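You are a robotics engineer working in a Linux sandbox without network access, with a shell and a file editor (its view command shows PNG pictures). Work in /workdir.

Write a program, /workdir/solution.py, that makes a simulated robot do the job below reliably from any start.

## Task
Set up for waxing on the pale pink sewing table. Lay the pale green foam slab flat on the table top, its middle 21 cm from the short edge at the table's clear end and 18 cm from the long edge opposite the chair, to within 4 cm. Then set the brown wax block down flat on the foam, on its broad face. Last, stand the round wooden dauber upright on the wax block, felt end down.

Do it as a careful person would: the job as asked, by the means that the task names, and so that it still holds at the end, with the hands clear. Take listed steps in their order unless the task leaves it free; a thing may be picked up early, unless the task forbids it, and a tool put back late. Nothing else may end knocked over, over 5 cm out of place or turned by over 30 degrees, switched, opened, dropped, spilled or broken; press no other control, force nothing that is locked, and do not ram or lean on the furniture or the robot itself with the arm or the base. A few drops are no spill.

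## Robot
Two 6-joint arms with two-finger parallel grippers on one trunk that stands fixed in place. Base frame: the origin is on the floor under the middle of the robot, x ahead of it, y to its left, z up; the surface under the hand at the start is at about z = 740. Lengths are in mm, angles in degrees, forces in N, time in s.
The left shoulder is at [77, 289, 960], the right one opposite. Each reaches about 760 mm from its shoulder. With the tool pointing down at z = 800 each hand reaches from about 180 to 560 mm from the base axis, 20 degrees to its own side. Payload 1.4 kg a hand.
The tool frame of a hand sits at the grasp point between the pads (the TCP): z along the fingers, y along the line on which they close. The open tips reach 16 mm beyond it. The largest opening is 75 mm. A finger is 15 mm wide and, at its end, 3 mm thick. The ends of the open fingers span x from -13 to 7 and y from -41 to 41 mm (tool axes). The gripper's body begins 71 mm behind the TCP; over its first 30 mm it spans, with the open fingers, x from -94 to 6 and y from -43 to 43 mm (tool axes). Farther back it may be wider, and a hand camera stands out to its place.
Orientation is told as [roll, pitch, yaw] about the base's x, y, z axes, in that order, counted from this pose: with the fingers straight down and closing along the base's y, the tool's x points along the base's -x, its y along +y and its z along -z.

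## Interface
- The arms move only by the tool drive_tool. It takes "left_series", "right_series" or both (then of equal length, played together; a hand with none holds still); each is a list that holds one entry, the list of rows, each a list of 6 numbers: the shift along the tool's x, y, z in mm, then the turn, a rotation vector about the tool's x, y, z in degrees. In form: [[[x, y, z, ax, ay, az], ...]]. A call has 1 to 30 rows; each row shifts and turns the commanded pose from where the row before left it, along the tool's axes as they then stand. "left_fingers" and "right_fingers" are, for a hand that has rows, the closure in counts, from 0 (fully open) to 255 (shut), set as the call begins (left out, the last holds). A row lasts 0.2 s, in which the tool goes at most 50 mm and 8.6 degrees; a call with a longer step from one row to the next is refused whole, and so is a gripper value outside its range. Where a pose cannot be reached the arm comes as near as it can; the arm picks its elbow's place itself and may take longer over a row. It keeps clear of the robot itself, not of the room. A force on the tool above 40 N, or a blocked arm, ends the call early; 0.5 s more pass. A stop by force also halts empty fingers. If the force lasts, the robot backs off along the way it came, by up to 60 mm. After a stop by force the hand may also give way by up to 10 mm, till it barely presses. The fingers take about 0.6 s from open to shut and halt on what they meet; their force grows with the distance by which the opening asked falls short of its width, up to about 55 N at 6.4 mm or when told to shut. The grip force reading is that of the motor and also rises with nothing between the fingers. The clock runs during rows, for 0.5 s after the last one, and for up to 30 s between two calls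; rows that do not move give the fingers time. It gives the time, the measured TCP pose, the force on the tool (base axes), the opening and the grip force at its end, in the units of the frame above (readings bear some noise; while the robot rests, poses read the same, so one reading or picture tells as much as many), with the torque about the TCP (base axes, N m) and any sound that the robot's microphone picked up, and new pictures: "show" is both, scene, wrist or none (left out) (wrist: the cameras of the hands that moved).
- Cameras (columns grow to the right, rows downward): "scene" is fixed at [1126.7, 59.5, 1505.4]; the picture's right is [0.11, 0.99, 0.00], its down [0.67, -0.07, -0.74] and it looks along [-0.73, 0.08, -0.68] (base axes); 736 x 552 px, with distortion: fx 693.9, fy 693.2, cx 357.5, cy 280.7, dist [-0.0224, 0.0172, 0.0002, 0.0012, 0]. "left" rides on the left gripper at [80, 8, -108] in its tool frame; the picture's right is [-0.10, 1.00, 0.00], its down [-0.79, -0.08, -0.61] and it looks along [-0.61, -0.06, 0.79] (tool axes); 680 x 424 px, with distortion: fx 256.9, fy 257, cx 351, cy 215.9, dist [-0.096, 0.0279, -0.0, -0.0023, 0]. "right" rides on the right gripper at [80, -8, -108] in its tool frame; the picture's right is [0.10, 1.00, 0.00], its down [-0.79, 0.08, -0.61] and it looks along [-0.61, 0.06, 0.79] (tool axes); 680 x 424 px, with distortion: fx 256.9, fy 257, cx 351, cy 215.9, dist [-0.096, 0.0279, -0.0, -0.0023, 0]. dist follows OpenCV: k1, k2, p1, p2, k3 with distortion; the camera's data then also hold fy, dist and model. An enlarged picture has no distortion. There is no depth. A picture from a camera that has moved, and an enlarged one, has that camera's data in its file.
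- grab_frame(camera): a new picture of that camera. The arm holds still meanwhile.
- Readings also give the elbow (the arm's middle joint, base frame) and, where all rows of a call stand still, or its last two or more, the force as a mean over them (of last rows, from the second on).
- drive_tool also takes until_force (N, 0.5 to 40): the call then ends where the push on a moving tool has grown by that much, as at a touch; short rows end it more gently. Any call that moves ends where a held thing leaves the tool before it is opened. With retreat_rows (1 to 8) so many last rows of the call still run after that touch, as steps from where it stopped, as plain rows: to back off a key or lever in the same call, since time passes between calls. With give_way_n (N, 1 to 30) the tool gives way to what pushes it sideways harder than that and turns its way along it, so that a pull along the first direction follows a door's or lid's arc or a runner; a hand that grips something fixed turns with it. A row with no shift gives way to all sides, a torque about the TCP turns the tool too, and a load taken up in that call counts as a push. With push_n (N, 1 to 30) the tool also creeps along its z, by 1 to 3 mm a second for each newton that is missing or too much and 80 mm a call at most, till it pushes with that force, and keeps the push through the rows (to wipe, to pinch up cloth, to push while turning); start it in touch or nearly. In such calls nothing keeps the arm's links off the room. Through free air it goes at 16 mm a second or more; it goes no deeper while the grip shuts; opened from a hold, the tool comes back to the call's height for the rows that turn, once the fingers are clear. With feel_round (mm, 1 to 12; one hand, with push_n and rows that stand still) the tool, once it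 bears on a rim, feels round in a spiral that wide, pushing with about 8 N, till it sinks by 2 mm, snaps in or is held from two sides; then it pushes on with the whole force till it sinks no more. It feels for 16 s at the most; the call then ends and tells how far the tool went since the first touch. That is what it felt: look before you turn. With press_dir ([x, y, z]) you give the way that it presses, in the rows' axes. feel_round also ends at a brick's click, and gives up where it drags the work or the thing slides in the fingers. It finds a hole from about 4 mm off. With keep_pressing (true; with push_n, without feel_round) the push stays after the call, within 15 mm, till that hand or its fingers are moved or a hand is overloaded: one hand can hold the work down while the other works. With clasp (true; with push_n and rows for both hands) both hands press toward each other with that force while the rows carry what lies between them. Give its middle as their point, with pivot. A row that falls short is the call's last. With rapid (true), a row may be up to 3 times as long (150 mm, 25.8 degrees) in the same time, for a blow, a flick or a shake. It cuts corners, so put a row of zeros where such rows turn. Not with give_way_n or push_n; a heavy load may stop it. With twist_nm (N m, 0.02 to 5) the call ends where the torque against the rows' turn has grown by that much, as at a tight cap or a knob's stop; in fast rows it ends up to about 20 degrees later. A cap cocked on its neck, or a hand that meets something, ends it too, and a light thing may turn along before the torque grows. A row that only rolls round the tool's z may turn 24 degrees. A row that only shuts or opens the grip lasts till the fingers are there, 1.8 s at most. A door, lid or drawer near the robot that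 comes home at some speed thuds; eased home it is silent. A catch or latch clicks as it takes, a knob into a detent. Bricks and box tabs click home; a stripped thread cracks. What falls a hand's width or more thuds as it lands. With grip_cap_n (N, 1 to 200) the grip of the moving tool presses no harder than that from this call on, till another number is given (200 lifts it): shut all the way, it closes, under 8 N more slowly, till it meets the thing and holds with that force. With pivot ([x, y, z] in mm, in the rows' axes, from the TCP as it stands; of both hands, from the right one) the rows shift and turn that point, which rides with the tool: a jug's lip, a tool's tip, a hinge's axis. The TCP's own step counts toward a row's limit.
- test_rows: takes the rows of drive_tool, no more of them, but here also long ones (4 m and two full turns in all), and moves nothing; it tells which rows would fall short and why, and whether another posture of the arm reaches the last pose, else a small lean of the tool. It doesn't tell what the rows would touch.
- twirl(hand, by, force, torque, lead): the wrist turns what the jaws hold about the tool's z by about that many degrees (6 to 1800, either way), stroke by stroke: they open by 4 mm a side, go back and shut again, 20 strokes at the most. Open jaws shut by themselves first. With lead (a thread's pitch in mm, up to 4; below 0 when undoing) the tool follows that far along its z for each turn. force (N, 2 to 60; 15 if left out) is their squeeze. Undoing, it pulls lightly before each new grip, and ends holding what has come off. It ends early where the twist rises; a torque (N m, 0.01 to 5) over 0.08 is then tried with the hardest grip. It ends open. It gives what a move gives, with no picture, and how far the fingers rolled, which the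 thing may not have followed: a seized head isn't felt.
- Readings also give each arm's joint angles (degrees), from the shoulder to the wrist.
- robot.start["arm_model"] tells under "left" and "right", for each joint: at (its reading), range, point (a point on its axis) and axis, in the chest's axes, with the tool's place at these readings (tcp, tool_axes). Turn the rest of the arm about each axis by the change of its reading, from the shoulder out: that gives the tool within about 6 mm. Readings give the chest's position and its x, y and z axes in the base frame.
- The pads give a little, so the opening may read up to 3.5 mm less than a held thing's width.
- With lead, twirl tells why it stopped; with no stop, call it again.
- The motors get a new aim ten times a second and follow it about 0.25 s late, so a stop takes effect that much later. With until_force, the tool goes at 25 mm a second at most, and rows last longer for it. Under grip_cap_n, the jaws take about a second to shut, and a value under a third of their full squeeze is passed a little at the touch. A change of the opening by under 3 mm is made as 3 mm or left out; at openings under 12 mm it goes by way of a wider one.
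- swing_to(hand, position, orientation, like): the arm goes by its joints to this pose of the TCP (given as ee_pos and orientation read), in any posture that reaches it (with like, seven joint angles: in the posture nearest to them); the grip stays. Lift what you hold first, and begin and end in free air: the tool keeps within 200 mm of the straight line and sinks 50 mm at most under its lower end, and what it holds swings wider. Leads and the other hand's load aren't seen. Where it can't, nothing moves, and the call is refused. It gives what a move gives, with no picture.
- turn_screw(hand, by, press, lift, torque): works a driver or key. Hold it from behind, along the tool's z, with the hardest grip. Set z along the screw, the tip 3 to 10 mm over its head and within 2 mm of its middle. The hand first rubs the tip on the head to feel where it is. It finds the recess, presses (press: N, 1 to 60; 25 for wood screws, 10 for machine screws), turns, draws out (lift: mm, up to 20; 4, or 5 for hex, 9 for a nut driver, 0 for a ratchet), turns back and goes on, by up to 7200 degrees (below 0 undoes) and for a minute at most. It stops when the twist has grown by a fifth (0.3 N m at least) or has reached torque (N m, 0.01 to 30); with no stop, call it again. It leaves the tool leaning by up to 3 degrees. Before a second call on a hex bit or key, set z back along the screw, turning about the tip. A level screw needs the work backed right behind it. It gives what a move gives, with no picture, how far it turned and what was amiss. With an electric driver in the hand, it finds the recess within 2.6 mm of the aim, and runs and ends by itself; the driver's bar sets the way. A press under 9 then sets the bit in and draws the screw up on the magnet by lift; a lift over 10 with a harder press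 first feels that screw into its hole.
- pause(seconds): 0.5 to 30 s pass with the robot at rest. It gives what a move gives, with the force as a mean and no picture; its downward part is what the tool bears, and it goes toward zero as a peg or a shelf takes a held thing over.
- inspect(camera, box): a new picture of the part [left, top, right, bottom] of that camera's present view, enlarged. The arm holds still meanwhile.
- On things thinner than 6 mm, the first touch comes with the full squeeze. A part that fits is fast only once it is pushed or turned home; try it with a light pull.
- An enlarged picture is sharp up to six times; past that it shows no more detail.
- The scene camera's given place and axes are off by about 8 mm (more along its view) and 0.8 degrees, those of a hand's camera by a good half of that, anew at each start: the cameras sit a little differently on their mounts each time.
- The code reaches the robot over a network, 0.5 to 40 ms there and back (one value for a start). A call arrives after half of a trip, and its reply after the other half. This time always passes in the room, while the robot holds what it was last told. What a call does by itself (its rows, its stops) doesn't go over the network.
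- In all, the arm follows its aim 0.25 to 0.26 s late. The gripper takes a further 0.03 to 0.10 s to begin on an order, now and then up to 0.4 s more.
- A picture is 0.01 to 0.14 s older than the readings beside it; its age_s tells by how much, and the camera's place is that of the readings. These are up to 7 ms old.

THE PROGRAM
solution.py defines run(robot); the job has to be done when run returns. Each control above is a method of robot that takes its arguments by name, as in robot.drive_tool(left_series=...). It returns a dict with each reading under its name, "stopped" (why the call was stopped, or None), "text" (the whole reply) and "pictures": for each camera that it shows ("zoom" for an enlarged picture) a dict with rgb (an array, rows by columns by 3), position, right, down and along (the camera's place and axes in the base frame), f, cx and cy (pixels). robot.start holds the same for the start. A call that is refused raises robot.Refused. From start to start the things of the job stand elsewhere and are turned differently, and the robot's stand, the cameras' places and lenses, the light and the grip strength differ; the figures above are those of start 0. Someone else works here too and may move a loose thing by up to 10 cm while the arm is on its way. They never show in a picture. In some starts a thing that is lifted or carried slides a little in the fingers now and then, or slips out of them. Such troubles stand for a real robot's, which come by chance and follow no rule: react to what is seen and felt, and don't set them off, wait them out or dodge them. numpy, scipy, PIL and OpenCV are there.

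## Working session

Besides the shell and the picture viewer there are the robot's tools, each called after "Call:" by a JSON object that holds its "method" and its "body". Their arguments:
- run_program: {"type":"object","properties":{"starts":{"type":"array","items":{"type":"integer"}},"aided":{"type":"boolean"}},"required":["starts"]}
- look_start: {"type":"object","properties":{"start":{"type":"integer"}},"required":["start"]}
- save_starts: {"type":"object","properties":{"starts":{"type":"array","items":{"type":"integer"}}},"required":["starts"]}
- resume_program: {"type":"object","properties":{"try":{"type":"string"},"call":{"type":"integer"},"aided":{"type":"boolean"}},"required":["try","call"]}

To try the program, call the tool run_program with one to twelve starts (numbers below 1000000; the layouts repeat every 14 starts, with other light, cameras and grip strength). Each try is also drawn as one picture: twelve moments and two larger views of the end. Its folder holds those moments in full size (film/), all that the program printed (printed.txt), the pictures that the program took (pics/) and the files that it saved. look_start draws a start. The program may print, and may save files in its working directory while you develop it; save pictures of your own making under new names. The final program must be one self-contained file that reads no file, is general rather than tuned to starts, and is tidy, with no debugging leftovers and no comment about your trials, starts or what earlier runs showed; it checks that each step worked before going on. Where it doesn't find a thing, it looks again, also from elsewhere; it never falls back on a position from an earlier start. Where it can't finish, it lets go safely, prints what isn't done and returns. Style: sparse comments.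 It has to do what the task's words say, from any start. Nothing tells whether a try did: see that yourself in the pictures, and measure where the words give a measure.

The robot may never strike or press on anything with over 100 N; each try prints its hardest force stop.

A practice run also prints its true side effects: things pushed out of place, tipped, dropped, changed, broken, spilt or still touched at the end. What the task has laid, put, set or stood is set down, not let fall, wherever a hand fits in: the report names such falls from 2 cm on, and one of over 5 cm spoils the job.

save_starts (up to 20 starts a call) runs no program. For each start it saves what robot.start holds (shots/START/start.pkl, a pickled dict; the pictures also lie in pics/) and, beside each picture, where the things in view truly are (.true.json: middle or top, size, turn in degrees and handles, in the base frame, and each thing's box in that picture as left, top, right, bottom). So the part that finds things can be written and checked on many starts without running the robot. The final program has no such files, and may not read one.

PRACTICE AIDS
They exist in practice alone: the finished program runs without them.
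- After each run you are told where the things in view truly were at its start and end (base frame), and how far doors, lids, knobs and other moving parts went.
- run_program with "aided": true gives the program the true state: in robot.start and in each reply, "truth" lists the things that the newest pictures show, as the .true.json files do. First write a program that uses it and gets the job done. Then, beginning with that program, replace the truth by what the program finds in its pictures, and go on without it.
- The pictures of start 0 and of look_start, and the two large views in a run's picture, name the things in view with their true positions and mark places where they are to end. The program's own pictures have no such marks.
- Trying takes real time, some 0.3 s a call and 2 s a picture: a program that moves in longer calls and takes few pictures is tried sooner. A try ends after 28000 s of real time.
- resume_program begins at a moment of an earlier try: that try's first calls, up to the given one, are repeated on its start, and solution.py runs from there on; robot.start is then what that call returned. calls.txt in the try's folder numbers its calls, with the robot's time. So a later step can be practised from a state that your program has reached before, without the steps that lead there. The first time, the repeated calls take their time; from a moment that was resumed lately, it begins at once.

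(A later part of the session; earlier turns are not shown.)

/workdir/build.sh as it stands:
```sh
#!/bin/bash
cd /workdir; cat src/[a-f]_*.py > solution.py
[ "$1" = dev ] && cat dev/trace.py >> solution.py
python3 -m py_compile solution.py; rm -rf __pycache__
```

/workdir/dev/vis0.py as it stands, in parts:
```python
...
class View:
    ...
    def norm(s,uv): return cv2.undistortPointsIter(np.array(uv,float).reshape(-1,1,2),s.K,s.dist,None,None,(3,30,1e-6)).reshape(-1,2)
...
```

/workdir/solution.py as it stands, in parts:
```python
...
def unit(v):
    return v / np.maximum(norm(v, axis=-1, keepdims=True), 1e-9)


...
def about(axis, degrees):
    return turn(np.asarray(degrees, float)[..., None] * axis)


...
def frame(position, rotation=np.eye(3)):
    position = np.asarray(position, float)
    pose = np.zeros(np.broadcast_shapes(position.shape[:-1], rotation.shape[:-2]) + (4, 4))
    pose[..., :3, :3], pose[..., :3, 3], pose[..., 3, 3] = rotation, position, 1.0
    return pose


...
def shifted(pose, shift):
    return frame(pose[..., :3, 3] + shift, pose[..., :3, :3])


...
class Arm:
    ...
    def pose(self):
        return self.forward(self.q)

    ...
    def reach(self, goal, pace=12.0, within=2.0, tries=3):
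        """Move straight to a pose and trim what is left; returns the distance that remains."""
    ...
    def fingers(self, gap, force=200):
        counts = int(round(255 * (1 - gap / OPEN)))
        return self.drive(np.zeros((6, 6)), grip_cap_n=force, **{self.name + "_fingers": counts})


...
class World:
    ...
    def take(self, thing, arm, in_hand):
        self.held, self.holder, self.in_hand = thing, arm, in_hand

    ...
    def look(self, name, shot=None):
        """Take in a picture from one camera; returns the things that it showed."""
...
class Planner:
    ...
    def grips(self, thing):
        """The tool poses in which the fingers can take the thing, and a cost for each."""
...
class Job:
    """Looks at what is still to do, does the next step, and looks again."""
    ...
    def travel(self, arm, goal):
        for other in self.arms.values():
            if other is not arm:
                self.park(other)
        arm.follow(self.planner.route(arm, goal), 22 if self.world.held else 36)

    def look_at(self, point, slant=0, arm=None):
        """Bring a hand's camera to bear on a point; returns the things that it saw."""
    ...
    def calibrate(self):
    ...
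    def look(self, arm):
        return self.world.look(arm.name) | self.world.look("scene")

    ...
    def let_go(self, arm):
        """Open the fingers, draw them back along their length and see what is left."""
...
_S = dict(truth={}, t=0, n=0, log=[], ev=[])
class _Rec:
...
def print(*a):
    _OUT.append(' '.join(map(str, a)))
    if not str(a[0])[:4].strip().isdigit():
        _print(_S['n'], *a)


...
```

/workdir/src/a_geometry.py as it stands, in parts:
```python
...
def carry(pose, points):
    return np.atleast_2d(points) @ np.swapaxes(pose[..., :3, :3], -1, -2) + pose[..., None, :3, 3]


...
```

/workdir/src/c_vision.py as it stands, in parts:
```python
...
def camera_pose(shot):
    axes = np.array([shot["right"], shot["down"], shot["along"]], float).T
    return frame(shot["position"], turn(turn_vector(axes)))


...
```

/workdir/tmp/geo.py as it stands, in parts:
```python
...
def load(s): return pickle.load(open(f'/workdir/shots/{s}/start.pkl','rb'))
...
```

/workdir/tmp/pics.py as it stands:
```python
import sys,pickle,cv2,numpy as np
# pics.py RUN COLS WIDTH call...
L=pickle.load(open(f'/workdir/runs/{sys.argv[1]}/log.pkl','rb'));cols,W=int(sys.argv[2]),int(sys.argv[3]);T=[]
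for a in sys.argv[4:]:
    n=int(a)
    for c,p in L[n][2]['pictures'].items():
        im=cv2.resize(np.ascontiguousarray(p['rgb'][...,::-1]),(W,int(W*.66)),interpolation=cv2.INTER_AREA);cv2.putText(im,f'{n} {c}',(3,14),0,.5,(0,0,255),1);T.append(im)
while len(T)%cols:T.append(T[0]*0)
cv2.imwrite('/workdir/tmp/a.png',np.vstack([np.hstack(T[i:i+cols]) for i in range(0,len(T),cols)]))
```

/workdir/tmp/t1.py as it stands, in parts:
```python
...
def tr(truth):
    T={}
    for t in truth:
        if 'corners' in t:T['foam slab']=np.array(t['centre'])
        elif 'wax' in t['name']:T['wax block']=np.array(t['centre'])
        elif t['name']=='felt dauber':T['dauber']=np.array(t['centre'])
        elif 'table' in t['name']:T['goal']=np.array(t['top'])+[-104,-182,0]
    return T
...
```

```bash
cd /workdir/runs; sed -n 14,75p 009_start0/trace.txt | cut -c1-170 | grep -v "row 1 steps"; echo; grep -A32 "PICK.*dauber" 009_start12/trace.txt | cut -c1-170 | head -45
```

```text
 10  27.4 table [412.9  44.3 740. ] 359 [419.  44. 740.]
 11  27.4 look s F [-5  0  0]/ t0 | W [-5  0  0]/0 t0 | D [-5 -1  0]/0 t0
 11  27.4 PICK left foam slab [633.  56. 760.] h-45 l40
 12  33.3 travel left [606.  83. 806.] h-45 l40 miss [-3.  -0.3  0.2  0.1  0.2  0.1]
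 13  33.3 look l F [-5  1  0]/ t0 | w [-6  0  0]/0 t0 | D [-6  0  0]/0 t0
 14  33.3 look s F [-5  1  0]/ t0 | W [-6  0  0]/0 t0 | D [-6  0  0]/0 t0
 16  36.9 reach left [621.  68. 779.] h-45 l40 miss [-0.  -0.4 -2.9  0.   0.2  0. ] F [-2.8, 0.8, 1.1]
 17  36.9 look l F [-5  1  0]/ t0 | w [-6  0  0]/0 t0 | D [-6  0  0]/0 t0
 18  36.9 look s F [-6  1  0]/ t0 | W [-6  0  0]/0 t0 | D [-6  0  0]/0 t0
 21  41.4 reach left [632.  57. 760.] h-45 l40 miss [-1.2  0.5 -2.1  0.1 -0.  -0.1] F [7.9, -2.7, -1.5]
 22  41.4 look l F [-5  1  0]/ t0 | w [-6  0  0]/0 t0 | D [-6  0  0]/0 t0
 23  42.8 reach left [632.  57. 760.] h-45 l40 miss [-1.8 -0.4  0.5  0.2  0.1 -0.1] F [-1.3, 0.4, -0.5]
 24  49.3 fingers left (0, 200) 3.4 17.7
 25  51.0 reach left [635.  52. 791.] h-45 l41 miss [ -3.2   1.7 -11.3   0.4   1.1  -0. ] F [-1.3, 0.8, -3.6]
 26  51.0 look l f*[-10  -4  12]/ t1 | w [-6  0  0]/0 t0 | D [-6  0  0]/0 t0 | ih [-67.5 -43.5  68.9] [ 45.  45. -77.] | [759, 754, 753, 761]
 26  51.0 release [332. 112. 761.] h-15 l40
 28  58.4 travel left [332. 112. 796.] h-15 l40 miss [-1.9  4.1 -0.5  0.5 -0.2  0.5]
 29  58.4 look l f*[-12 -11  17]/ t1 | W [-8  1  0]/0 t0 | D [-7  1  0]/0 t0 | ih [-67.5 -43.5  68.9] [ 45.  45. -77.] | [758, 768, 769, 776]
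 30  58.4 look s f*[-12 -11  17]/ t1 | W [-8  1  0]/0 t0 | D [-7  1  0]/0 t0 | ih [-67.5 -43.5  68.9] [ 45.  45. -77.] | [758, 768, 769, 776]
 30  58.4 release [332. 112. 761.] h-15 l40
 31  60.2 reach left [332. 112. 773.] h-15 l40 miss [ 1.2 -1.7  2.1 -0.5 -0.  -0.3] F [-1.2, -1.1, 3.3]
 32  60.2 look l f*[-16 -18  10]/ t1 | W [-8  1  0]/0 t0 | D [-7  1  0]/0 t0 | ih [-67.5 -43.5  68.9] [ 45.  45. -77.] | [759, 751, 749, 756]
 33  60.2 look s f*[-16 -18  10]/ t1 | W [-8  1  0]/0 t0 | D [-7  1  0]/0 t0 | ih [-67.5 -43.5  68.9] [ 45.  45. -77.] | [759, 751, 749, 756]
 33  60.2 release [332. 112. 761.] h-16 l40
 35  64.5 reach left [332. 112. 759.] h-16 l40 miss [ 5.8 -6.1  5.1 -1.4 -1.7 -0.1] F [-3.0, 0.7, 9.3]
 36  66.7 fingers left (75.0,) 74.5 0.1
 38  68.2 look l f [ -9 -58   5]/ t2 | W [-8  1  0]/0 t0 | d [-7  1  0]/0 t0
 39  68.2 look s F [-8  1  0]/ t0 | W [-8  1  0]/0 t0 | D [-7  1  0]/0 t0
 39  68.2 PICK left foam slab [336. 159. 761.] h-11 l35
 40  69.7 travel left [302. 166. 810.] h-11 l35 miss [ 20.2 -33.5 -39.3  -0.3  -3.4  -2.3]
 41  69.7 look l F [-6 -1  0]/ t0 | W [-8  1  1]/0 t0 | d [-7  2  0]/0 t0
 42  69.7 look s F [-7  0  0]/ t0 | W [-8  1  0]/0 t0 | D [-7  2  0]/0 t0
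 44  73.8 fingers left (75.0,) 74.3 0.1
 45  73.8 look s F [-10   3   0]/ t0 | W [-8  1  0]/0 t0 | D [-7  2  0]/0 t0
 45  73.8 PICK left foam slab [364. 165. 761.] h-17 l35
 46  75.6 travel left [331. 175. 810.] h-17 l35 miss [ 30.9  -9.6 -53.4   2.6   2.2   0. ]
 47  75.6 look l f [-10 -11 -53]/ t0 | W [-9  2  0]/0 t0 | d [-8  3  0]/0 t0
 48  75.6 look s F [-11   3  -1]/ t0 | W [-9  2  0]/0 t0 | D [-8  3  0]/0 t0
Setback: the foam slab has been moved
 49  77.6 fingers left (75.0,) 74.6 0.7
 50  77.6 look s F [-8  4  0]/ t0 | W [-9  2  0]/0 t0 | D [-8  3  0]/0 t0
 50  77.6 PICK right foam slab [434. -17. 761.] h54 l35
 51  79.5 fingers left (75.0,) 74.6 0.1
 52  79.5 look s F [-9  3  0]/ t0 | W [-9  2  0]/0 t0 | D [-8  3  0]/0 t0
 52  79.5 PICK right foam slab [433. -17. 761.] h54 l35
 53  81.4 fingers left (75.0,) 74.6 0.4
 54  81.4 look s F [-9  3  0]/ t0 | W [-9  2  0]/0 t0 | D [-8  3  0]/0 t0
 54  81.4 PICK right foam slab [433. -17. 761.] h54 l35
 55  83.4 fingers left (75.0,) 74.6 0.6
 56  83.4 look s F [-9  3  0]/ t0 | W [-9  2  0]/0 t0 | D [-8  3  0]/0 t0
 56  83.4 PICK right foam slab [433. -17. 761.] h54 l35
 57  85.3 fingers left (75.0,) 74.6 0.0

 68 111.4 PICK right dauber [ 486. -154.  792.] h45 l10
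 69 114.0 fingers right (62.0,) 61.6 0.0
 70 116.1 travel right [ 478. -162.  851.] h45 l10 miss [-1.7 -3.2  0.9 -0.7 -0.   0.4]
 71 116.1 look r f [1 2 0]/ t0 | W [0 2 1]/0 t0 | D [2 3 0]/0 t0
 72 116.1 look s f [1 2 0]/ t0 | w [0 2 1]/0 t0 | d [2 3 0]/0 t0
 73 118.5 reach right [ 483. -157.  816.] h45 l10 miss [-0.1  0.3 -0.6  0.2  0.2 -0.4] F [-0.7, -1.5, 1.3]
 74 118.5 look r f [1 2 0]/ t0 | W [0 2 1]/0 t0 | D [2 3 0]/0 t0
 75 118.5 look s f [1 2 0]/ t0 | w [0 2 1]/0 t0 | d [2 3 0]/0 t0
 76 120.9 reach right [ 486. -154.  792.] h45 l10 miss [-0.1 -1.1 -0.1  0.   0.  -0.2] F [1.7, 0.2, 1.6]
 77 120.9 look r f [1 2 0]/ t0 | W [0 2 1]/0 t0 | D [2 3 0]/0 t0
 78 124.6 fingers right (0, 25) 32.7 21.6
 79 126.3 reach right [ 484. -155.  810.] h45 l10 miss [ 1.   0.5 -1.  -0.1  0.3  0. ] F [-0.9, -0.8, -2.4]
 80 126.3 look r f [1 2 0]/ t0 | W [0 2 1]/0 t0 | D*[2 2 1]/0 t0 | ih [-3.2 -0.2 17.7] [ 10.  12. -99.]
 80 126.3 release [380.  84. 834.] h45 l9
 81 130.6 travel right [380.  84. 869.] h45 l9 miss [-0.3  0.5  4.1  0.9 -0.1 -0.2]
 82 130.6 look r f [1 2 0]/ t0 | W [0 2 1]/0 t0 | D*[-1  0  2]/0 t1 | ih [-2.2 -0.2 17. ] [ 12.  15. -98.]
 83 130.6 look s f [1 2 0]/ t0 | w [0 2 1]/0 t0 | d*[-1  0  2]/0 t1 | ih [-2.2 -0.2 17. ] [ 12.  15. -98.]
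 83 130.6 release [380.  84. 834.] h45 l11
 84 132.6 reach right [380.  84. 846.] h45 l11 miss [-0.1  0.6 -2.4 -0.6  0.4  0.1] F [4.1, 5.5, 0.4]
 85 132.6 look r f [1 1 0]/ t0 | W [0 2 1]/0 t0 | D*[-1  0  3]/1 t1 | ih [-3.  -0.4 17.7] [ 10.  14. -98.]
 86 132.6 look s f [1 1 0]/ t0 | w [0 2 1]/0 t0 | d*[-1  0  3]/1 t1 | ih [-3.  -0.4 17.7] [ 10.  14. -98.]
 86 132.6 release [379.  83. 834.] h45 l10
 87 134.6 reach right [379.  83. 832.] h45 l10 miss [ 1.2 -0.9  2.3 -0.1 -0.7 -0.2] F [1.7, 2.7, 3.0]
 88 136.5 fingers right (62.0,) 61.8 0.2
 90 139.1 look r f [1 1 0]/ t0 | W [1 3 1]/0 t0 | d [-1 -2  2]/0 t1
 91 139.1 look s f [1 1 0]/ t0 | w [1 3 1]/0 t0 | d [-1 -2  2]/0 t1
 93 147.1 travel left [370.  93. 916.] h-34 l0 miss [ 1.  -3.1 -0.5 -0.9 -0.1  0.5]
 94 147.1 look l F [1 2 0]/ t0 | W [1 2 2]/0 t0 | d [-1 -2  2]/0 t1
 95 148.9 travel left [349. 113. 977.] h-33 l10 miss [ 0.2  0.6 -1.3  0.7  0.2 -0.1]
 96 148.9 look l F [1 2 0]/ t0 | W [1 3 2]/0 t0 | d [-1 -2  2]/0 t1
 97 148.9 look s F [1 2 0]/ t0 | W [1 2 2]/0 t0 | d [-1 -2  2]/0 t1
 98 152.2 travel left [341.  80. 977.] h12 l10 miss [-1.9 -0.3  0.6  0.1  0.   0.2]
 99 152.2 look l F [1 2 0]/ t0 | W [1 2 2]/0 t0 | d [-1 -2  2]/0 t1
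```

```bash
cd /workdir/runs; sed -n 14,30p 009_start9/trace.txt | cut -c1-170; grep -A75 "PICK.*dauber" 009_start9/trace.txt | cut -c1-170 | head -90
```

```text
 10  28.5 table [392.2  81.4 740. ] 318 [384.  80. 740.]
 11  28.5 look s F [10  8  0]/ t0 | W [12  6  0]/0 t0 | D [12  7  0]/0 t0
 11  28.5 PICK left foam slab [613.  98. 761.] h-44 l35
 12  34.7 travel left [588. 122. 810.] h-44 l35 miss [-3.1  1.4 -4.7  0.5  0.7  0. ]
 13  34.7 look l F [ 8 11  0]/ t0 | W [10  8  0]/0 t0 | D [11 10  0]/0 t0
 14  34.7 look s F [ 8 10  0]/ t0 | W [10  7  0]/0 t0 | D [11  9  0]/0 t0
 16  38.0 reach left [600. 110. 781.] h-44 l35 miss [-0.3  0.1 -2.4 -0.1  0.   0.3] F [-0.9, 1.2, 1.3]
 17  38.0 look l F [ 7 11  0]/ t0 | W [9 8 0]/0 t0 | D [10 10  0]/0 t0
 18  38.0 look s F [ 7 11  0]/ t0 | W [9 8 0]/0 t0 | D [10 10  0]/0 t0
 21  42.5 reach left [609. 100. 761.] h-44 l35 miss [ 0.3 -0.2  2.   0.1  0.1 -0. ] F [-0.1, 0.5, -1.2]
 22  42.5 look l F [ 7 11  0]/ t0 | W [9 8 0]/0 t0 | D [10 10  0]/0 t0
 23  46.2 fingers left (0, 200) 0.0 36.4
Setback: the fingers missed the foam slab
 24  48.5 fingers left (75.0,) 75.1 0.1
 26  51.0 look l F [ 6 13  0]/ t0 | W [9 8 0]/0 t0 | D [10 10  0]/0 t0
 27  51.0 look s F [ 7 11  0]/ t0 | W [9 8 0]/0 t0 | D [10 10  0]/0 t0
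 27  51.0 PICK left foam slab [625. 116. 761.] h-35 l35
 99 137.7 PICK right dauber [ 572. -193.  792.] h45 l15
100 140.1 fingers right (62.0,) 62.2 0.0
101 143.6 travel right [ 561. -204.  850.] h45 l15 miss [ 0.9 -0.2  0.7  0.2 -0.4  0. ]
102 143.6 look r F [7 9 0]/ t0 | W [7 8 1]/0 t0 | D [12 11  0]/0 t0
103 143.6 look s F [7 9 0]/ t0 | W [7 8 1]/0 t0 | D [13 11  0]/0 t0
Setback: the dauber has been moved
104 143.6 look s F [7 9 0]/ t0 | W [7 8 1]/0 t0 | D [13 12  0]/0 t0
104 143.6 PICK right dauber [ 546. -236.  791.] h30 l15
105 146.2 travel right [ 532. -244.  849.] h30 l15 miss [ 0.2  1.3 -0.9 -0.1  0.1  0.2]
106 146.2 look r f [7 8 0]/ t0 | w [7 8 1]/0 t0 | D [13 11  0]/0 t0
107 146.2 look s F [7 8 0]/ t0 | W [7 8 1]/0 t0 | D [13 11  0]/0 t0
108 148.6 reach right [ 540. -240.  816.] h30 l15 miss [ 0.4  0.2  2.8  0.  -0.  -0. ] F [0.7, 0.2, 1.0]
109 148.6 look r f [7 9 0]/ t0 | w [7 8 1]/0 t0 | D [13 11  0]/0 t0
110 148.6 look s F [7 9 0]/ t0 | W [7 8 1]/0 t0 | D [13 11  0]/0 t0
111 151.1 reach right [ 545. -236.  791.] h30 l15 miss [ 0.1 -1.7  0.8  0.1 -0.3 -0.2] F [-1.4, -0.5, 1.9]
112 151.1 look r f [7 9 0]/ t0 | w [7 8 1]/0 t0 | D [13 12  0]/0 t0
113 154.5 fingers right (0, 25) 31.6 21.5
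114 156.3 reach right [ 545. -238.  809.] h30 l15 miss [-0.2 -0.  -0.6 -0.1  0.3  0.1] F [0.6, -0.7, -2.3]
115 156.3 look r f [7 9 0]/ t0 | w [7 8 1]/0 t0 | D*[12 11  2]/1 t1 | ih [-1.2  1.2 15.2] [ 22.  11. -97.]
115 156.3 release [393.  73. 831.] h30 l14
116 161.3 travel right [393.  73. 866.] h30 l14 miss [-0.1 -0.1  4.3  0.4  0.1  0.2]
117 161.3 look r F [6 8 0]/ t0 | W [7 8 1]/0 t0 | D*[6 8 2]/1 t0 | ih [-0.9  1.  14.8] [ 22.  12. -97.]
118 161.3 look s F [6 8 0]/ t0 | W [7 8 1]/0 t0 | d*[6 8 2]/1 t1 | ih [-0.9  1.  14.8] [ 22.  12. -97.]
118 161.3 release [393.  73. 831.] h30 l15
119 163.4 reach right [393.  73. 843.] h30 l15 miss [-0.1  0.7 -1.5 -0.3 -0.   0.1] F [0.2, 0.2, 1.8]
120 163.4 look r F [6 8 0]/ t0 | W [6 8 1]/0 t0 | D*[6 7 3]/0 t0 | ih [-0.6  0.8 14.6] [ 23.  13. -97.]
121 163.4 look s F [6 8 0]/ t0 | W [7 8 1]/0 t0 | d*[6 8 3]/0 t1 | ih [-0.6  0.8 14.6] [ 23.  13. -97.]
121 163.4 release [393.  73. 831.] h30 l15
123 166.9 reach right [393.  73. 829.] h30 l15 miss [ 0.8 -0.1  3.5 -0.1 -0.1  0.4] F [-4.0, -3.4, 1.8]
124 168.8 fingers right (62.0,) 61.5 0.0
126 171.3 look r F [7 8 0]/ t0 | W [ 8 10  1]/0 t0 | d [5 7 1]/0 t0
127 171.3 look s F [7 8 0]/ t0 | W [ 8 10  1]/0 t0 | d [5 7 1]/0 t0
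129 179.2 travel left [360. 102. 976.] h-34 l10 miss [ 0.   0.4 -1.5  0.  -0.2  0.2]
130 179.2 look l F [6 9 0]/ t0 | W [ 7 10  1]/0 t0 | d [5 7 1]/0 t0
131 179.2 look s F [6 8 0]/ t0 | W [ 7 10  1]/0 t0 | d [5 7 1]/0 t0
132 182.8 travel left [353.  68. 976.] h11 l10 miss [0.5 1.3 0.9 0.4 0.4 0. ]
133 182.8 look l F [6 9 0]/ t0 | W [ 7 10  1]/0 t0 | d [5 7 1]/0 t0
134 182.8 look s F [6 9 0]/ t0 | W [ 7 10  1]/0 t0 | d [5 7 1]/0 t0
135 188.0 travel left [390. 121. 976.] h-79 l10 miss [ 1.9  0.2 -3.   0.2 -0.2 -0.2]
136 188.0 look l F [6 9 0]/ t0 | W [ 7 10  1]/0 t0 | d [5 7 1]/0 t0
137 188.0 look s F [6 9 0]/ t0 | W [ 7 10  1]/0 t0 | d [5 7 1]/0 t0
137 188.0 FORGET dauber
138 188.0 look s F [6 9 0]/ t0 | W [ 7 10  1]/0 t0 | d:none
139 191.2 travel left [282.  64. 904.] h-47 l0 miss [-0.8 -0.3  2.8 -0.7 -0.1  0.1]
140 191.2 look l F [5 9 0]/ t0 | w [ 6 10  1]/0 t0 | d:none
141 191.2 look s F [5 9 0]/ t0 | W [ 6 10  1]/0 t0 | d:none
143 198.5 travel right [416. -91. 906.] h31 l0 miss [-0.1  0.4  1.7  0.3  0.3 -0.5]
144 198.5 look r F [5 9 0]/ t0 | w [ 6 10  1]/0 t0 | d:none
145 198.5 look s F [5 9 0]/ t0 | W [ 6 10  1]/0 t0 | D [-23  -5 -21]/0 t0
145 198.5 PICK left dauber [364.  59. 815.] h45 l0
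146 201.3 fingers left (62.0,) 61.9 0.0
148 207.9 travel left [364.  59. 875.] h45 l0 miss [ 1.  -0.  -0.6 -0.6  0.1 -0.2]
149 207.9 look l F [5 9 0]/ t0 | w [ 6 10  1]/0 t0 | d [-23  -5 -21]/0 t0
150 207.9 look s F [5 9 0]/ t0 | W [ 6 10  1]/0 t0 | D [-23  -5 -21]/0 t0
151 210.6 reach left [365.  60. 840.] h45 l0 miss [-1.7 -0.5 -0.9 -0.   0.1 -0. ] F [2.9, -0.9, 0.7]
152 210.6 look l F [5 9 0]/ t0 | W [ 6 10  0]/0 t0 | d [-23  -5 -21]/0 t0
153 210.6 look s F [5 9 0]/ t0 | W [ 6 10  0]/0 t0 | D [-23  -5 -21]/0 t0
154 213.0 reach left [365.  60. 815.] h45 l0 miss [-0.2 -0.  -0.5  0.2  0.2  0.1] F [0.2, 1.0, 1.8]
155 213.0 look l F [5 9 0]/ t0 | w [ 6 10  0]/0 t0 | d [-23  -5 -21]/0 t0
156 216.9 fingers left (0, 25) 28.9 21.5
157 218.6 reach left [364.  61. 832.] h45 l0 miss [ 1.4 -0.1  2.3  0.1  0.2  0.1] F [-0.2, -0.2, -3.0]
158 218.6 look l F [5 9 0]/ t0 | w [6 9 0]/0 t0 | d*[-18 -11 -23]/1 t1 | ih [-6.4  0.  19.6] [   0.    0. -100.]
158 218.6 release [390.  71. 836.] h45 l0
159 221.4 reach left [390.  71. 871.] h45 l0 miss [-0.4 -0.6  1.  -0.3 -0.3 -0.1] F [-3.8, 2.0, -1.4]
160 221.4 look l F [5 9 0]/ t0 | W [6 9 0]/0 t0 | d*[-17 -11 -24]/2 t0 | ih [-6.4  0.  19.6] [   0.    0. -100.]
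161 221.4 look s F [5 9 0]/ t0 | W [6 9 0]/0 t0 | d*[-17 -11 -24]/2 t0 | ih [-6.4  0.  19.6] [   0.    0. -100.]
161 221.4 release [390.  71. 836.] h45 l0
164 225.6 reach left [390.  71. 848.] h45 l0 miss [-2.8  1.7  0.7  0.2  0.4 -0.2] F [3.1, -2.9, -0.5]
165 225.6 look l F [5 9 0]/ t0 | W [6 9 0]/0 t0 | d*[-17 -11 -24]/1 t0 | ih [-6.4  0.  19.6] [   0.    0. -100.]
166 225.6 look s F [5 9 0]/ t0 | W [6 9 0]/0 t0 | d*[-17 -11 -24]/1 t0 | ih [-6.4  0.  19.6] [   0.    0. -100.]
166 225.6 release [390.  71. 836.] h44 l0
167 227.8 reach left [390.  71. 834.] h44 l0 miss [ 0.8 -0.9  0.5 -0.1 -0.2 -0.1] F [-1.0, -0.7, 1.1]
168 229.8 fingers left (62.0,) 61.9 0.1
170 232.3 look l F [5 9 0]/ t0 | W [5 9 0]/0 t0 | d [-23 -61  38]/93 t0
171 232.3 look s F [5 9 0]/ t0 | w [5 9 0]/0 t0 | d [-23 -61  38]/93 t0
172 237.1 travel left [358. 102. 975.] h-34 l10 miss [-1.5  1.1  0.5 -0.   0.1  0.3]
173 237.1 look l F [5 9 0]/ t0 | W [5 9 0]/0 t0 | d [-23 -61  38]/93 t0
174 237.1 look s F [5 9 0]/ t0 | w [5 9 0]/0 t0 | d [-23 -61  38]/93 t0
175 240.5 travel left [351.  68. 975.] h11 l10 miss [ 1.4 -1.3  0.6 -0.3 -0.1 -0.1]
176 240.5 look l F [5 9 0]/ t0 | W [5 9 0]/0 t0 | d [-23 -61  38]/93 t0
177 240.5 look s F [5 9 0]/ t0 | w [5 9 0]/0 t0 | d [-23 -61  38]/93 t0
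178 245.6 travel left [388. 120. 975.] h-79 l10 miss [ 0.   0.2 -1.   0.4  0.2 -0.1]
179 245.6 look l F [5 9 0]/ t0 | W [5 9 0]/0 t0 | d [-23 -61  38]/93 t0
180 245.6 look s F [5 9 0]/ t0 | w [5 9 0]/0 t0 | d [-23 -61  38]/93 t0
180 245.6 FORGET dauber
181 245.6 look s F [5 9 0]/ t0 | w [5 9 0]/0 t0 | d:none
182 249.2 travel left [282.  64. 904.] h-47 l0 miss [-0.3  0.  -0.1 -0.4 -0.4  0.1]
183 249.2 look l F [5 9 0]/ t0 | W [4 9 0]/0 t0 | d:none
184 249.2 look s F [5 9 0]/ t0 | w [4 9 0]/0 t0 | d:none
186 256.2 travel right [416. -91. 906.] h31 l0 miss [ 1.8 -2.6 -0.3  0.   0.6 -0.2]
```

```bash
cd /workdir; python3 tmp/pics.py 009_start0 3 520 22 26 29 32 38 41 30 33 39; cp tmp/a.png tmp/b.png; cat > tmp/crop.py <<'E'
import sys,pickle,cv2,numpy as np
from t1 import *
# crop.py name COLS run:call ...   crops round a thing's true place
name,cols=sys.argv[1],int(sys.argv[2]);T=[];C={}
for a in sys.argv[3:]:
    run,ns=a.split(':');L=pickle.load(open(f'/workdir/runs/{run}/log.pkl','rb'))
    for n in map(int,ns.split(',')):
      r=L[n][2]
      for c,p in r['pictures'].items():
        P=tr(r['truth']).get(name)
        if P is None: continue
        l=carry(inv(camera_pose(p)),P)[0];u=np.array([p['cx'],p['cy']])+p['f']*l[:2]/l[2];k=130/(p['f']*75/l[2])
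        M=np.array([[k,0,130-k*u[0]],[0,k,130-k*u[1]]]);im=cv2.warpAffine(np.ascontiguousarray(p['rgb'][...,::-1]),M,(260,260),flags=cv2.INTER_CUBIC);cv2.putText(im,f'{run[4:]} {n} {c}',(3,14),0,.5,(0,0,255),1);T.append(im)
while len(T)%cols:T.append(T[0]*0)
cv2.imwrite('/workdir/tmp/a.png',np.vstack([np.hstack(T[i:i+cols]) for i in range(0,len(T),cols)]))
E
cd tmp; python3 crop.py dauber 6 009_start12:85,90,91,94,96,99 009_start9:120,126,127,130,133,149,170,173,174 009_start8:88,89,90,91,92,93,94,95,96,97,98,99 2>&1 | tail -3
```

```text
(no output)
```

View /workdir/tmp/b.png

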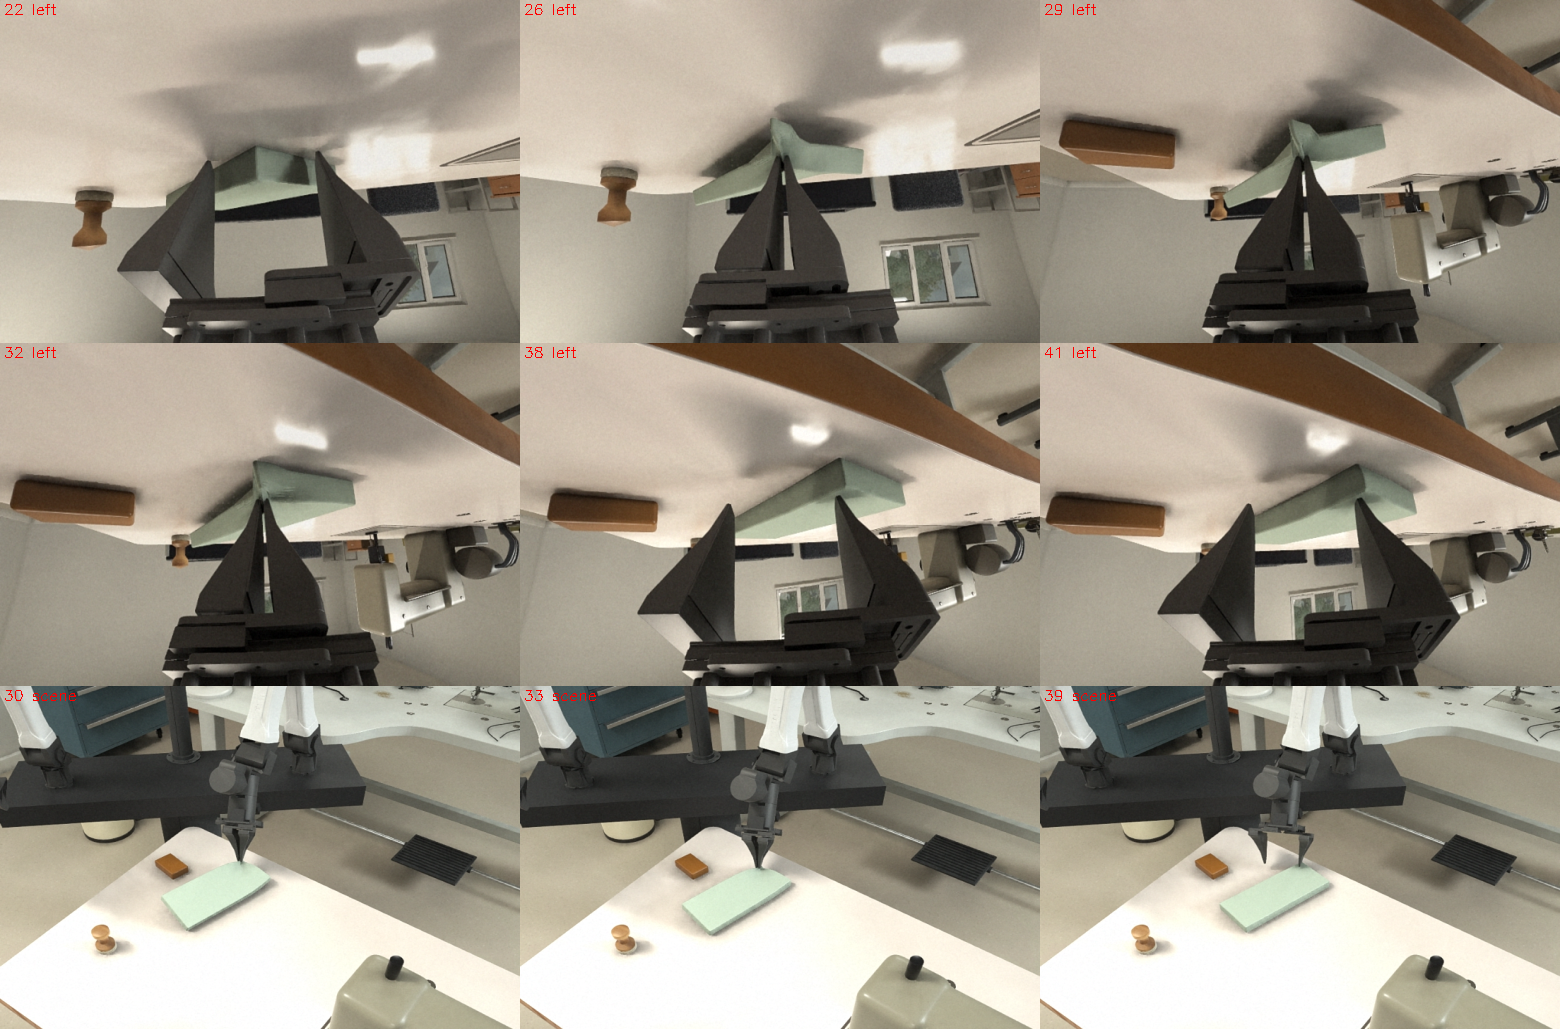

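View /workdir/tmp/a.png

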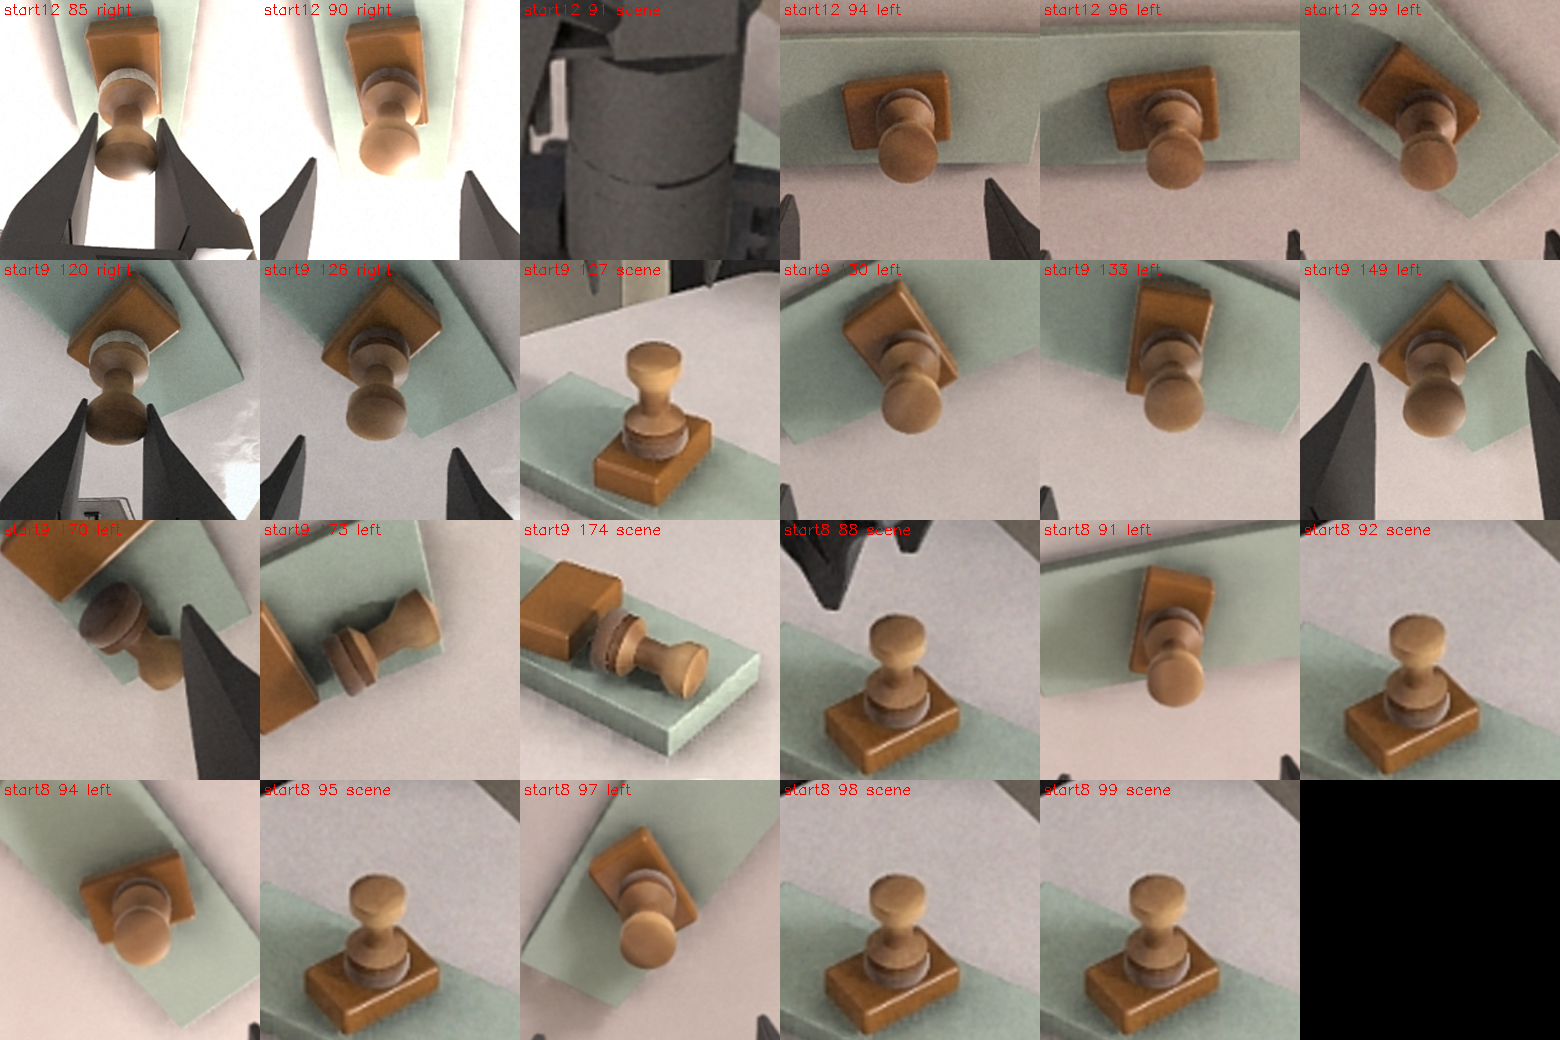

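```bash
cd /workdir; python3 - <<'E'
import pickle
L=pickle.load(open('runs/009_start0/log.pkl','rb'))
for n in (24,40,43,46): print(n,L[n][2]['text'][:900].replace('\n',' | '),'\n')
E
cat > dev/e5.py <<'E'


def run(robot):
    robot=_Rec(robot);j=Job(robot);w=j.world;P=j.planner;f=j.foam;arm=j.arms['left']
    j.calibrate()
    def T(): return np.array(_S['truth']['foam slab']['centre']),np.array(_S['truth']['foam slab']['corners'])
    def yaw(c): d=c[1]-c[0]+c[2]-c[3];return np.degrees(np.arctan2(d[1],d[0]))
    V=[(25,40,200,0),(31,40,200,1),(36,40,200,1),(36,40,12,1),(31,30,200,1),(36,30,200,1),(36,20,200,1),(31,20,15,1),(36,30,15,1),(40,35,200,1)]
    for k,(bite,lean,force,flat) in enumerate(V):
      try:
        P.BITE=bite;f.fresh=False;w.look('scene');j.look_at(f.middle,0,arm)
        def best():
            G,_=P.grips(f);G=G.reshape(6,4,4,4)[(lean-20)//5];return G[norm(G[:,:2,3]-[300,400],axis=1).argmin()]
        g=best();h=unit(g[:3,2]*[1,1,0])
        j.travel(arm,shifted(g,-35*h+35*Z));j.look(arm);g=best()
        if flat: arm.reach(shifted(g,-18*h+2*Z),pace=8,within=3);w.look('left');g=best()
        arm.reach(g,pace=5)
        c0,k0=T();before=arm.pose;arm.fingers(0,force);after=arm.pose;gap=arm.gap;w.look('scene');c1,k1=T()
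        if gap<1: print('V',V[k],'MISS',c1-c0);j.let_go(arm);continue
        w.take(f,arm,inv(before)@f.pose)
        sh=np.array([-45,15,0]) if k<2 else np.array([-50,0,0])*(-1)**k
        turnz=about(Z,25*(-1)**k)
        arm.reach(shifted(after,70*Z),pace=12,tries=1);robot.grab_frame(camera='left');c2,k2=T();up=arm.pose[2,3]-after[2,3]
        arm.reach(frame(after[:3,3]+70*Z+sh,turnz@after[:3,:3]),pace=20,tries=1)
        arm.reach(shifted(after,70*Z+sh),pace=20,tries=1)
        arm.reach(shifted(after,sh),pace=8,tries=2,within=3);robot.grab_frame(camera='left');c3,k3=T();gap2=arm.gap
        j.let_go(arm);w.look('scene');c4,k4=T()
        print('V',V[k],'gap',gap,gap2,'handshift',(after-before)[:3,3],'close',c1-c0,'lift %.0f'%up,k2[:,2]-751,'down',c3-c0-sh,'end',c4-c0-sh,'yaw %.0f'%(yaw(k4)-yaw(k0)))
      except Setback as e:
        print('V',V[k],'setback',e);j.let_go(arm)
    _pk.dump(_S['log'], open('log.pkl', 'wb'));open('trace.txt', 'w').write('\n'.join(_OUT) + '\n')
E
./build.sh dev; cat dev/e5.py >> solution.py
```

```text
24 time: 49.3 | left_ee_pos: [640.9, 41.6, 784.4] | left_orientation: [-1.8, -44.1, -42.5] | left_contact_force: [4.9, -1.9, 1.8] | left_mean force: [3.51, -0.89, 1.05] | left_wrist_torque: [-0.01, 0.07, 0.01] | left_finger_gap: 3.4 | left_grip_force: 17.7 | left_joint angles: [20.7, 68.8, 0.0, 50.1, 19.6, 73.3, -16.2] | left_elbow: [309.0, 206.0, 1055.1] | right_ee_pos: [301.2, -377.5, 961.2] | right_orientation: [0.3, -0.9, -1.9] | right_contact_force: [2.2, -0.8, 0.4] | right_mean force: [2.31, -0.3, 0.62] | right_wrist_torque: [0.08, 0.03, 0.04] | right_finger_gap: 75.0 | right_grip_force: 0.1 | right_joint angles: [-15.8, 4.6, 0.0, 104.0, 70.6, 89.4, -13.9] | right_elbow: [100.2, -311.0, 1222.9] | left joints allow a turn about the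 tool's z of: [100.0, -130.0] | chest position: [-0.0, 0.0, 959.8] | chest axes: [[1.0, 0.0, 0.0001], [0.0, 1.0, 0.0], [-0.0001, 0.0, 1.0]] 

40 time: 69.7 | left_ee_pos: [326.9, 121.6, 779.7] | left_orientation: [-5.1, -41.4, -8.0] | left_contact_force: [0.7, -0.9, -1.8] | left_wrist_torque: [0.01, -0.08, -0.02] | left_finger_gap: 74.6 | left_grip_force: 0.1 | left_joint angles: [38.4, 14.5, 0.0, 152.5, -26.4, 104.8, 23.1] | left_elbow: [127.0, 246.9, 1215.9] | left hand out of reach, approached as far as the arm can: row 3 (row 3: the arm would meet the robot's body; short by 18.0 mm and 2.0 degrees) | right_ee_pos: [300.9, -377.6, 961.2] | right_orientation: [0.3, -0.9, -1.9] | right_contact_force: [2.1, -1.1, 0.2] | right_wrist_torque: [0.06, -0.02, 0.0] | right_finger_gap: 75.0 | right_grip_force: 0.1 | right_joint angles: [-15.8, 4.5, 0.0, 104.1, 70.6, 89.5, -13.9] | right_elbow: [98.9, -310.9, 1222.8] | left joints allow a turn about the tool's z of: [140.0, 0.0] | chest position: [0.1, 0.0, 959.8] | chest axes: [[1.0, 0.0, 0.0], [0.0, 1.0, 0.0], [0.0, 0.0, 1.0] 

43 time: 72.1 | left_ee_pos: [368.7, 118.0, 773.4] | left_orientation: [-10.8, -45.3, -5.4] | left_contact_force: [-5.1, -4.6, 11.8] | left_wrist_torque: [0.53, -0.03, 0.22] | left_finger_gap: 74.3 | left_grip_force: 0.1 | left_joint angles: [32.2, 22.1, 0.0, 149.3, -37.0, 98.5, 18.8] | left_elbow: [160.9, 235.9, 1205.0] | right_ee_pos: [300.7, -377.7, 961.0] | right_orientation: [0.3, -0.9, -1.9] | right_contact_force: [1.6, -0.3, 0.1] | right_wrist_torque: [0.04, 0.03, 0.04] | right_finger_gap: 75.0 | right_grip_force: 0.0 | right_joint angles: [-15.8, 4.5, 0.0, 104.1, 70.6, 89.5, -13.9] | right_elbow: [98.9, -310.9, 1222.8] | left joints allow a turn about the tool's z of: [140.0, -100.0] | chest position: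 [-0.2, -0.1, 959.8] | chest axes: [[1.0, 0.0, 0.0003], [0.0, 1.0, 0.0001], [-0.0003, -0.0001, 1.0]] 

46 time: 75.6 | left_ee_pos: [368.3, 155.9, 765.0] | left_orientation: [-1.5, -35.7, -13.5] | left_contact_force: [0.2, -1.9, 4.7] | left_wrist_torque: [-0.14, 0.08, -0.08] | left_finger_gap: 74.6 | left_grip_force: 0.0 | left_joint angles: [26.7, 20.9, 0.0, 143.8, -20.0, 96.2, 10.8] | left_elbow: [162.0, 249.1, 1206.9] | right_ee_pos: [300.7, -377.7, 961.0] | right_orientation: [0.3, -0.9, -1.9] | right_contact_force: [2.2, -0.6, 0.4] | right_wrist_torque: [0.06, -0.04, 0.02] | right_finger_gap: 75.0 | right_grip_force: 0.0 | right_joint angles: [-15.8, 4.5, 0.0, 104.1, 70.6, 89.5, -13.9] | right_elbow: [98.9, -310.9, 1222.8] | left joints allow a turn about the tool's z of: [130.0, -110.0] | chest position: [-0.0, 0.0, 959.8] | chest axes: [[1.0, 0.0, 0.0001], [0.0, 1.0, 0.0], [-0.0001, 0.0, 1.0]] 
```

Call:
{"method": "run_program", "body": {"starts": [9,11], "aided": true}}

```text
start 9: the program ran to its end; ended at 360 s after 216 calls; force stops 0; side effects: none; picture: runs/010_start9/film.png
truly, at the start (base frame, mm): foam block middle [638.0, -8.0, 751.0]; second sewing table top top [488.0, 262.0, 740.0], turned -135.0 degrees; leather wax block middle [431.0, -145.0, 751.0], turned -7.0 degrees; felt dauber middle [564.0, -201.0, 773.0], turned 107.0 degrees
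truly, at the end (base frame, mm): foam block middle [608.0, -30.0, 751.0]; second sewing table top top [488.0, 262.0, 740.0], turned -135.0 degrees; leather wax block middle [428.0, -151.0, 751.0], turned -6.0 degrees; felt dauber middle [564.0, -201.0, 773.0], turned 107.0 degrees
31 V (25, 40, 200, 0) gap 1.7 1.7 handshift [ 5.7 -3.1  5.1] close [-15.   0.   3.] lift 58 [ 7. 59. 51. 23.] down [-16.  -3.   3.] end [-14.  -9.  -1.] yaw -22
55 V (31, 40, 200, 1) gap 2.0 1.7 handshift [ 6.2 -2.2 10.7] close [-14.   4.   6.] lift 53 [ 7. 73. 47. 23.] down [-13.   1.   5.] end [-14. -12.   0.] yaw -14
76 V (36, 40, 200, 1) gap 2.0 2.0 handshift [ 7.6 -3.6 10.7] close [ 1.  7. 19.] lift 53 [54. 71. 49. 74.] down [ 6.  1. 13.] end [ 28. -12.   0.] yaw 60
88    STOP stopped in row 10 (left hand): the held thing left the tool; the commanded pose is now the measured one
88 V (36, 40, 12, 1) setback stopped in row 10 (left hand): the held thing left the tool; the commanded pose is now the measured one
113 V (31, 30, 200, 1) gap 2.0 2.0 handshift [ 5.5 -3.5  6.8] close [-1.  4.  6.] lift 60 [11. 31. 55. 80.] down [2. 3. 5.] end [12. -1.  0.] yaw 8
135 V (36, 30, 200, 1) gap 2.4 2.4 handshift [ 5.8 -3.9  9.5] close [-4.  5. 12.] lift 58 [66. 73. 50. 76.] down [ 0. -1. 12.] end [ 9. -3.  0.] yaw 3
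157 V (36, 20, 200, 1) gap 2.7 2.4 handshift [ 3.3 -0.9  7.3] close [-1.  1.  4.] lift 59 [ 7. 17. 45. 63.] down [ 2. -6.  4.] end [ 11. -24.   0.] yaw 4
172 V (31, 20, 15, 1) MISS [0. 0. 0.]
190 V (36, 30, 15, 1) MISS [0. 0. 0.]
216 V (40, 35, 200, 1) gap 4.4 4.1 handshift [ 8.  -6.8 11.8] close [ 2. 10.  6.] lift 55 [ 7. 17. 43. 71.] down [ 1. 26.  5.] end [19. 12.  0.] yaw 18

start 11: the program crashed; ended at 266 s after 160 calls; force stops 0; side effects: none; picture: runs/010_start11/film.png
truly, at the start (base frame, mm): foam block middle [638.0, -8.0, 751.0]; second sewing table top top [488.0, 262.0, 740.0], turned -135.0 degrees; leather wax block middle [482.0, -82.0, 751.0], turned 59.0 degrees; felt dauber middle [520.0, -242.0, 773.0], turned -67.0 degrees
truly, at the end (base frame, mm): foam block middle [566.0, -72.0, 760.0]; second sewing table top top [488.0, 262.0, 740.0], turned -135.0 degrees; leather wax block middle [482.0, -82.0, 751.0], turned 59.0 degrees; felt dauber middle [520.0, -242.0, 773.0], turned -67.0 degrees
31 V (25, 40, 200, 0) gap 7.1 7.1 handshift [ 3.4 -1.1  0.6] close [1. 2. 0.] lift 63 [ 7. 50. 55. 20.] down [0. 2. 1.] end [ 3. -3.  0.] yaw -5
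53 V (31, 40, 200, 1) gap 6.0 5.8 handshift [ 8.3 -3.3 11.2] close [-8. -2.  5.] lift 54 [ 6. 41. 48. 34.] down [-1. -5. 11.] end [  7. -10.  10.] yaw -6
77 V (36, 40, 200, 1) gap 7.5 1.9 handshift [ 4.9 -2.3  3.6] close [-10.   2.   3.] lift 60 [31. 71. 55. 35.] down [-12.  -3.   8.] end [ -6. -19.   7.] yaw -6
102 V (36, 40, 12, 1) gap 23.1 15.1 handshift [ 0.9 -0.4 -1.6] close [-1.  4. -1.] lift 70 [18. 48. 64. 39.] down [-5. -4. -4.] end [ 1. -9. -3.] yaw -4
125 V (31, 30, 200, 1) gap 8.7 8.5 handshift [-2.5 -3.8 -7. ] close [-4. -1.  0.] lift 23 [27. 11. 31. 46.] down [-10.  -1.   8.] end [-10. -17.   6.] yaw 3
148 V (36, 30, 200, 1) gap 2.4 2.2 handshift [ 4.1 -2.9  4.2] close [ 3. -2.  4.] lift 62 [16. 53. 50. 38.] down [  5.  -7. -11.] end [ 10. -16. -11.] yaw -2
Traceback (most recent call last):
  File "solution.py", line 1405, in run
    arm.reach(g,pace=5)
    ~~~~~~~~~^^^^^^^^^^
  File "solution.py", line 1321, in g
    r = f(self, *a, **k)
  File "solution.py", line 245, in reach
    self.follow(self.line(self.pose, goal), pace)
    ~~~~~~~~~~~^^^^^^^^^^^^^^^^^^^^^^^^^^^^^^^^^^
  File "solution.py", line 238, in follow
    stopped = self.drive(part)
  File "solution.py", line 211, in drive
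    reply = self.robot.drive_tool(**{self.name + "_series": [rows.tolist()]}, **options)
  File "solution.py", line 1291, in g
    r = f(**kw)
Refused: row 1 steps farther than a row can; nothing moved
```

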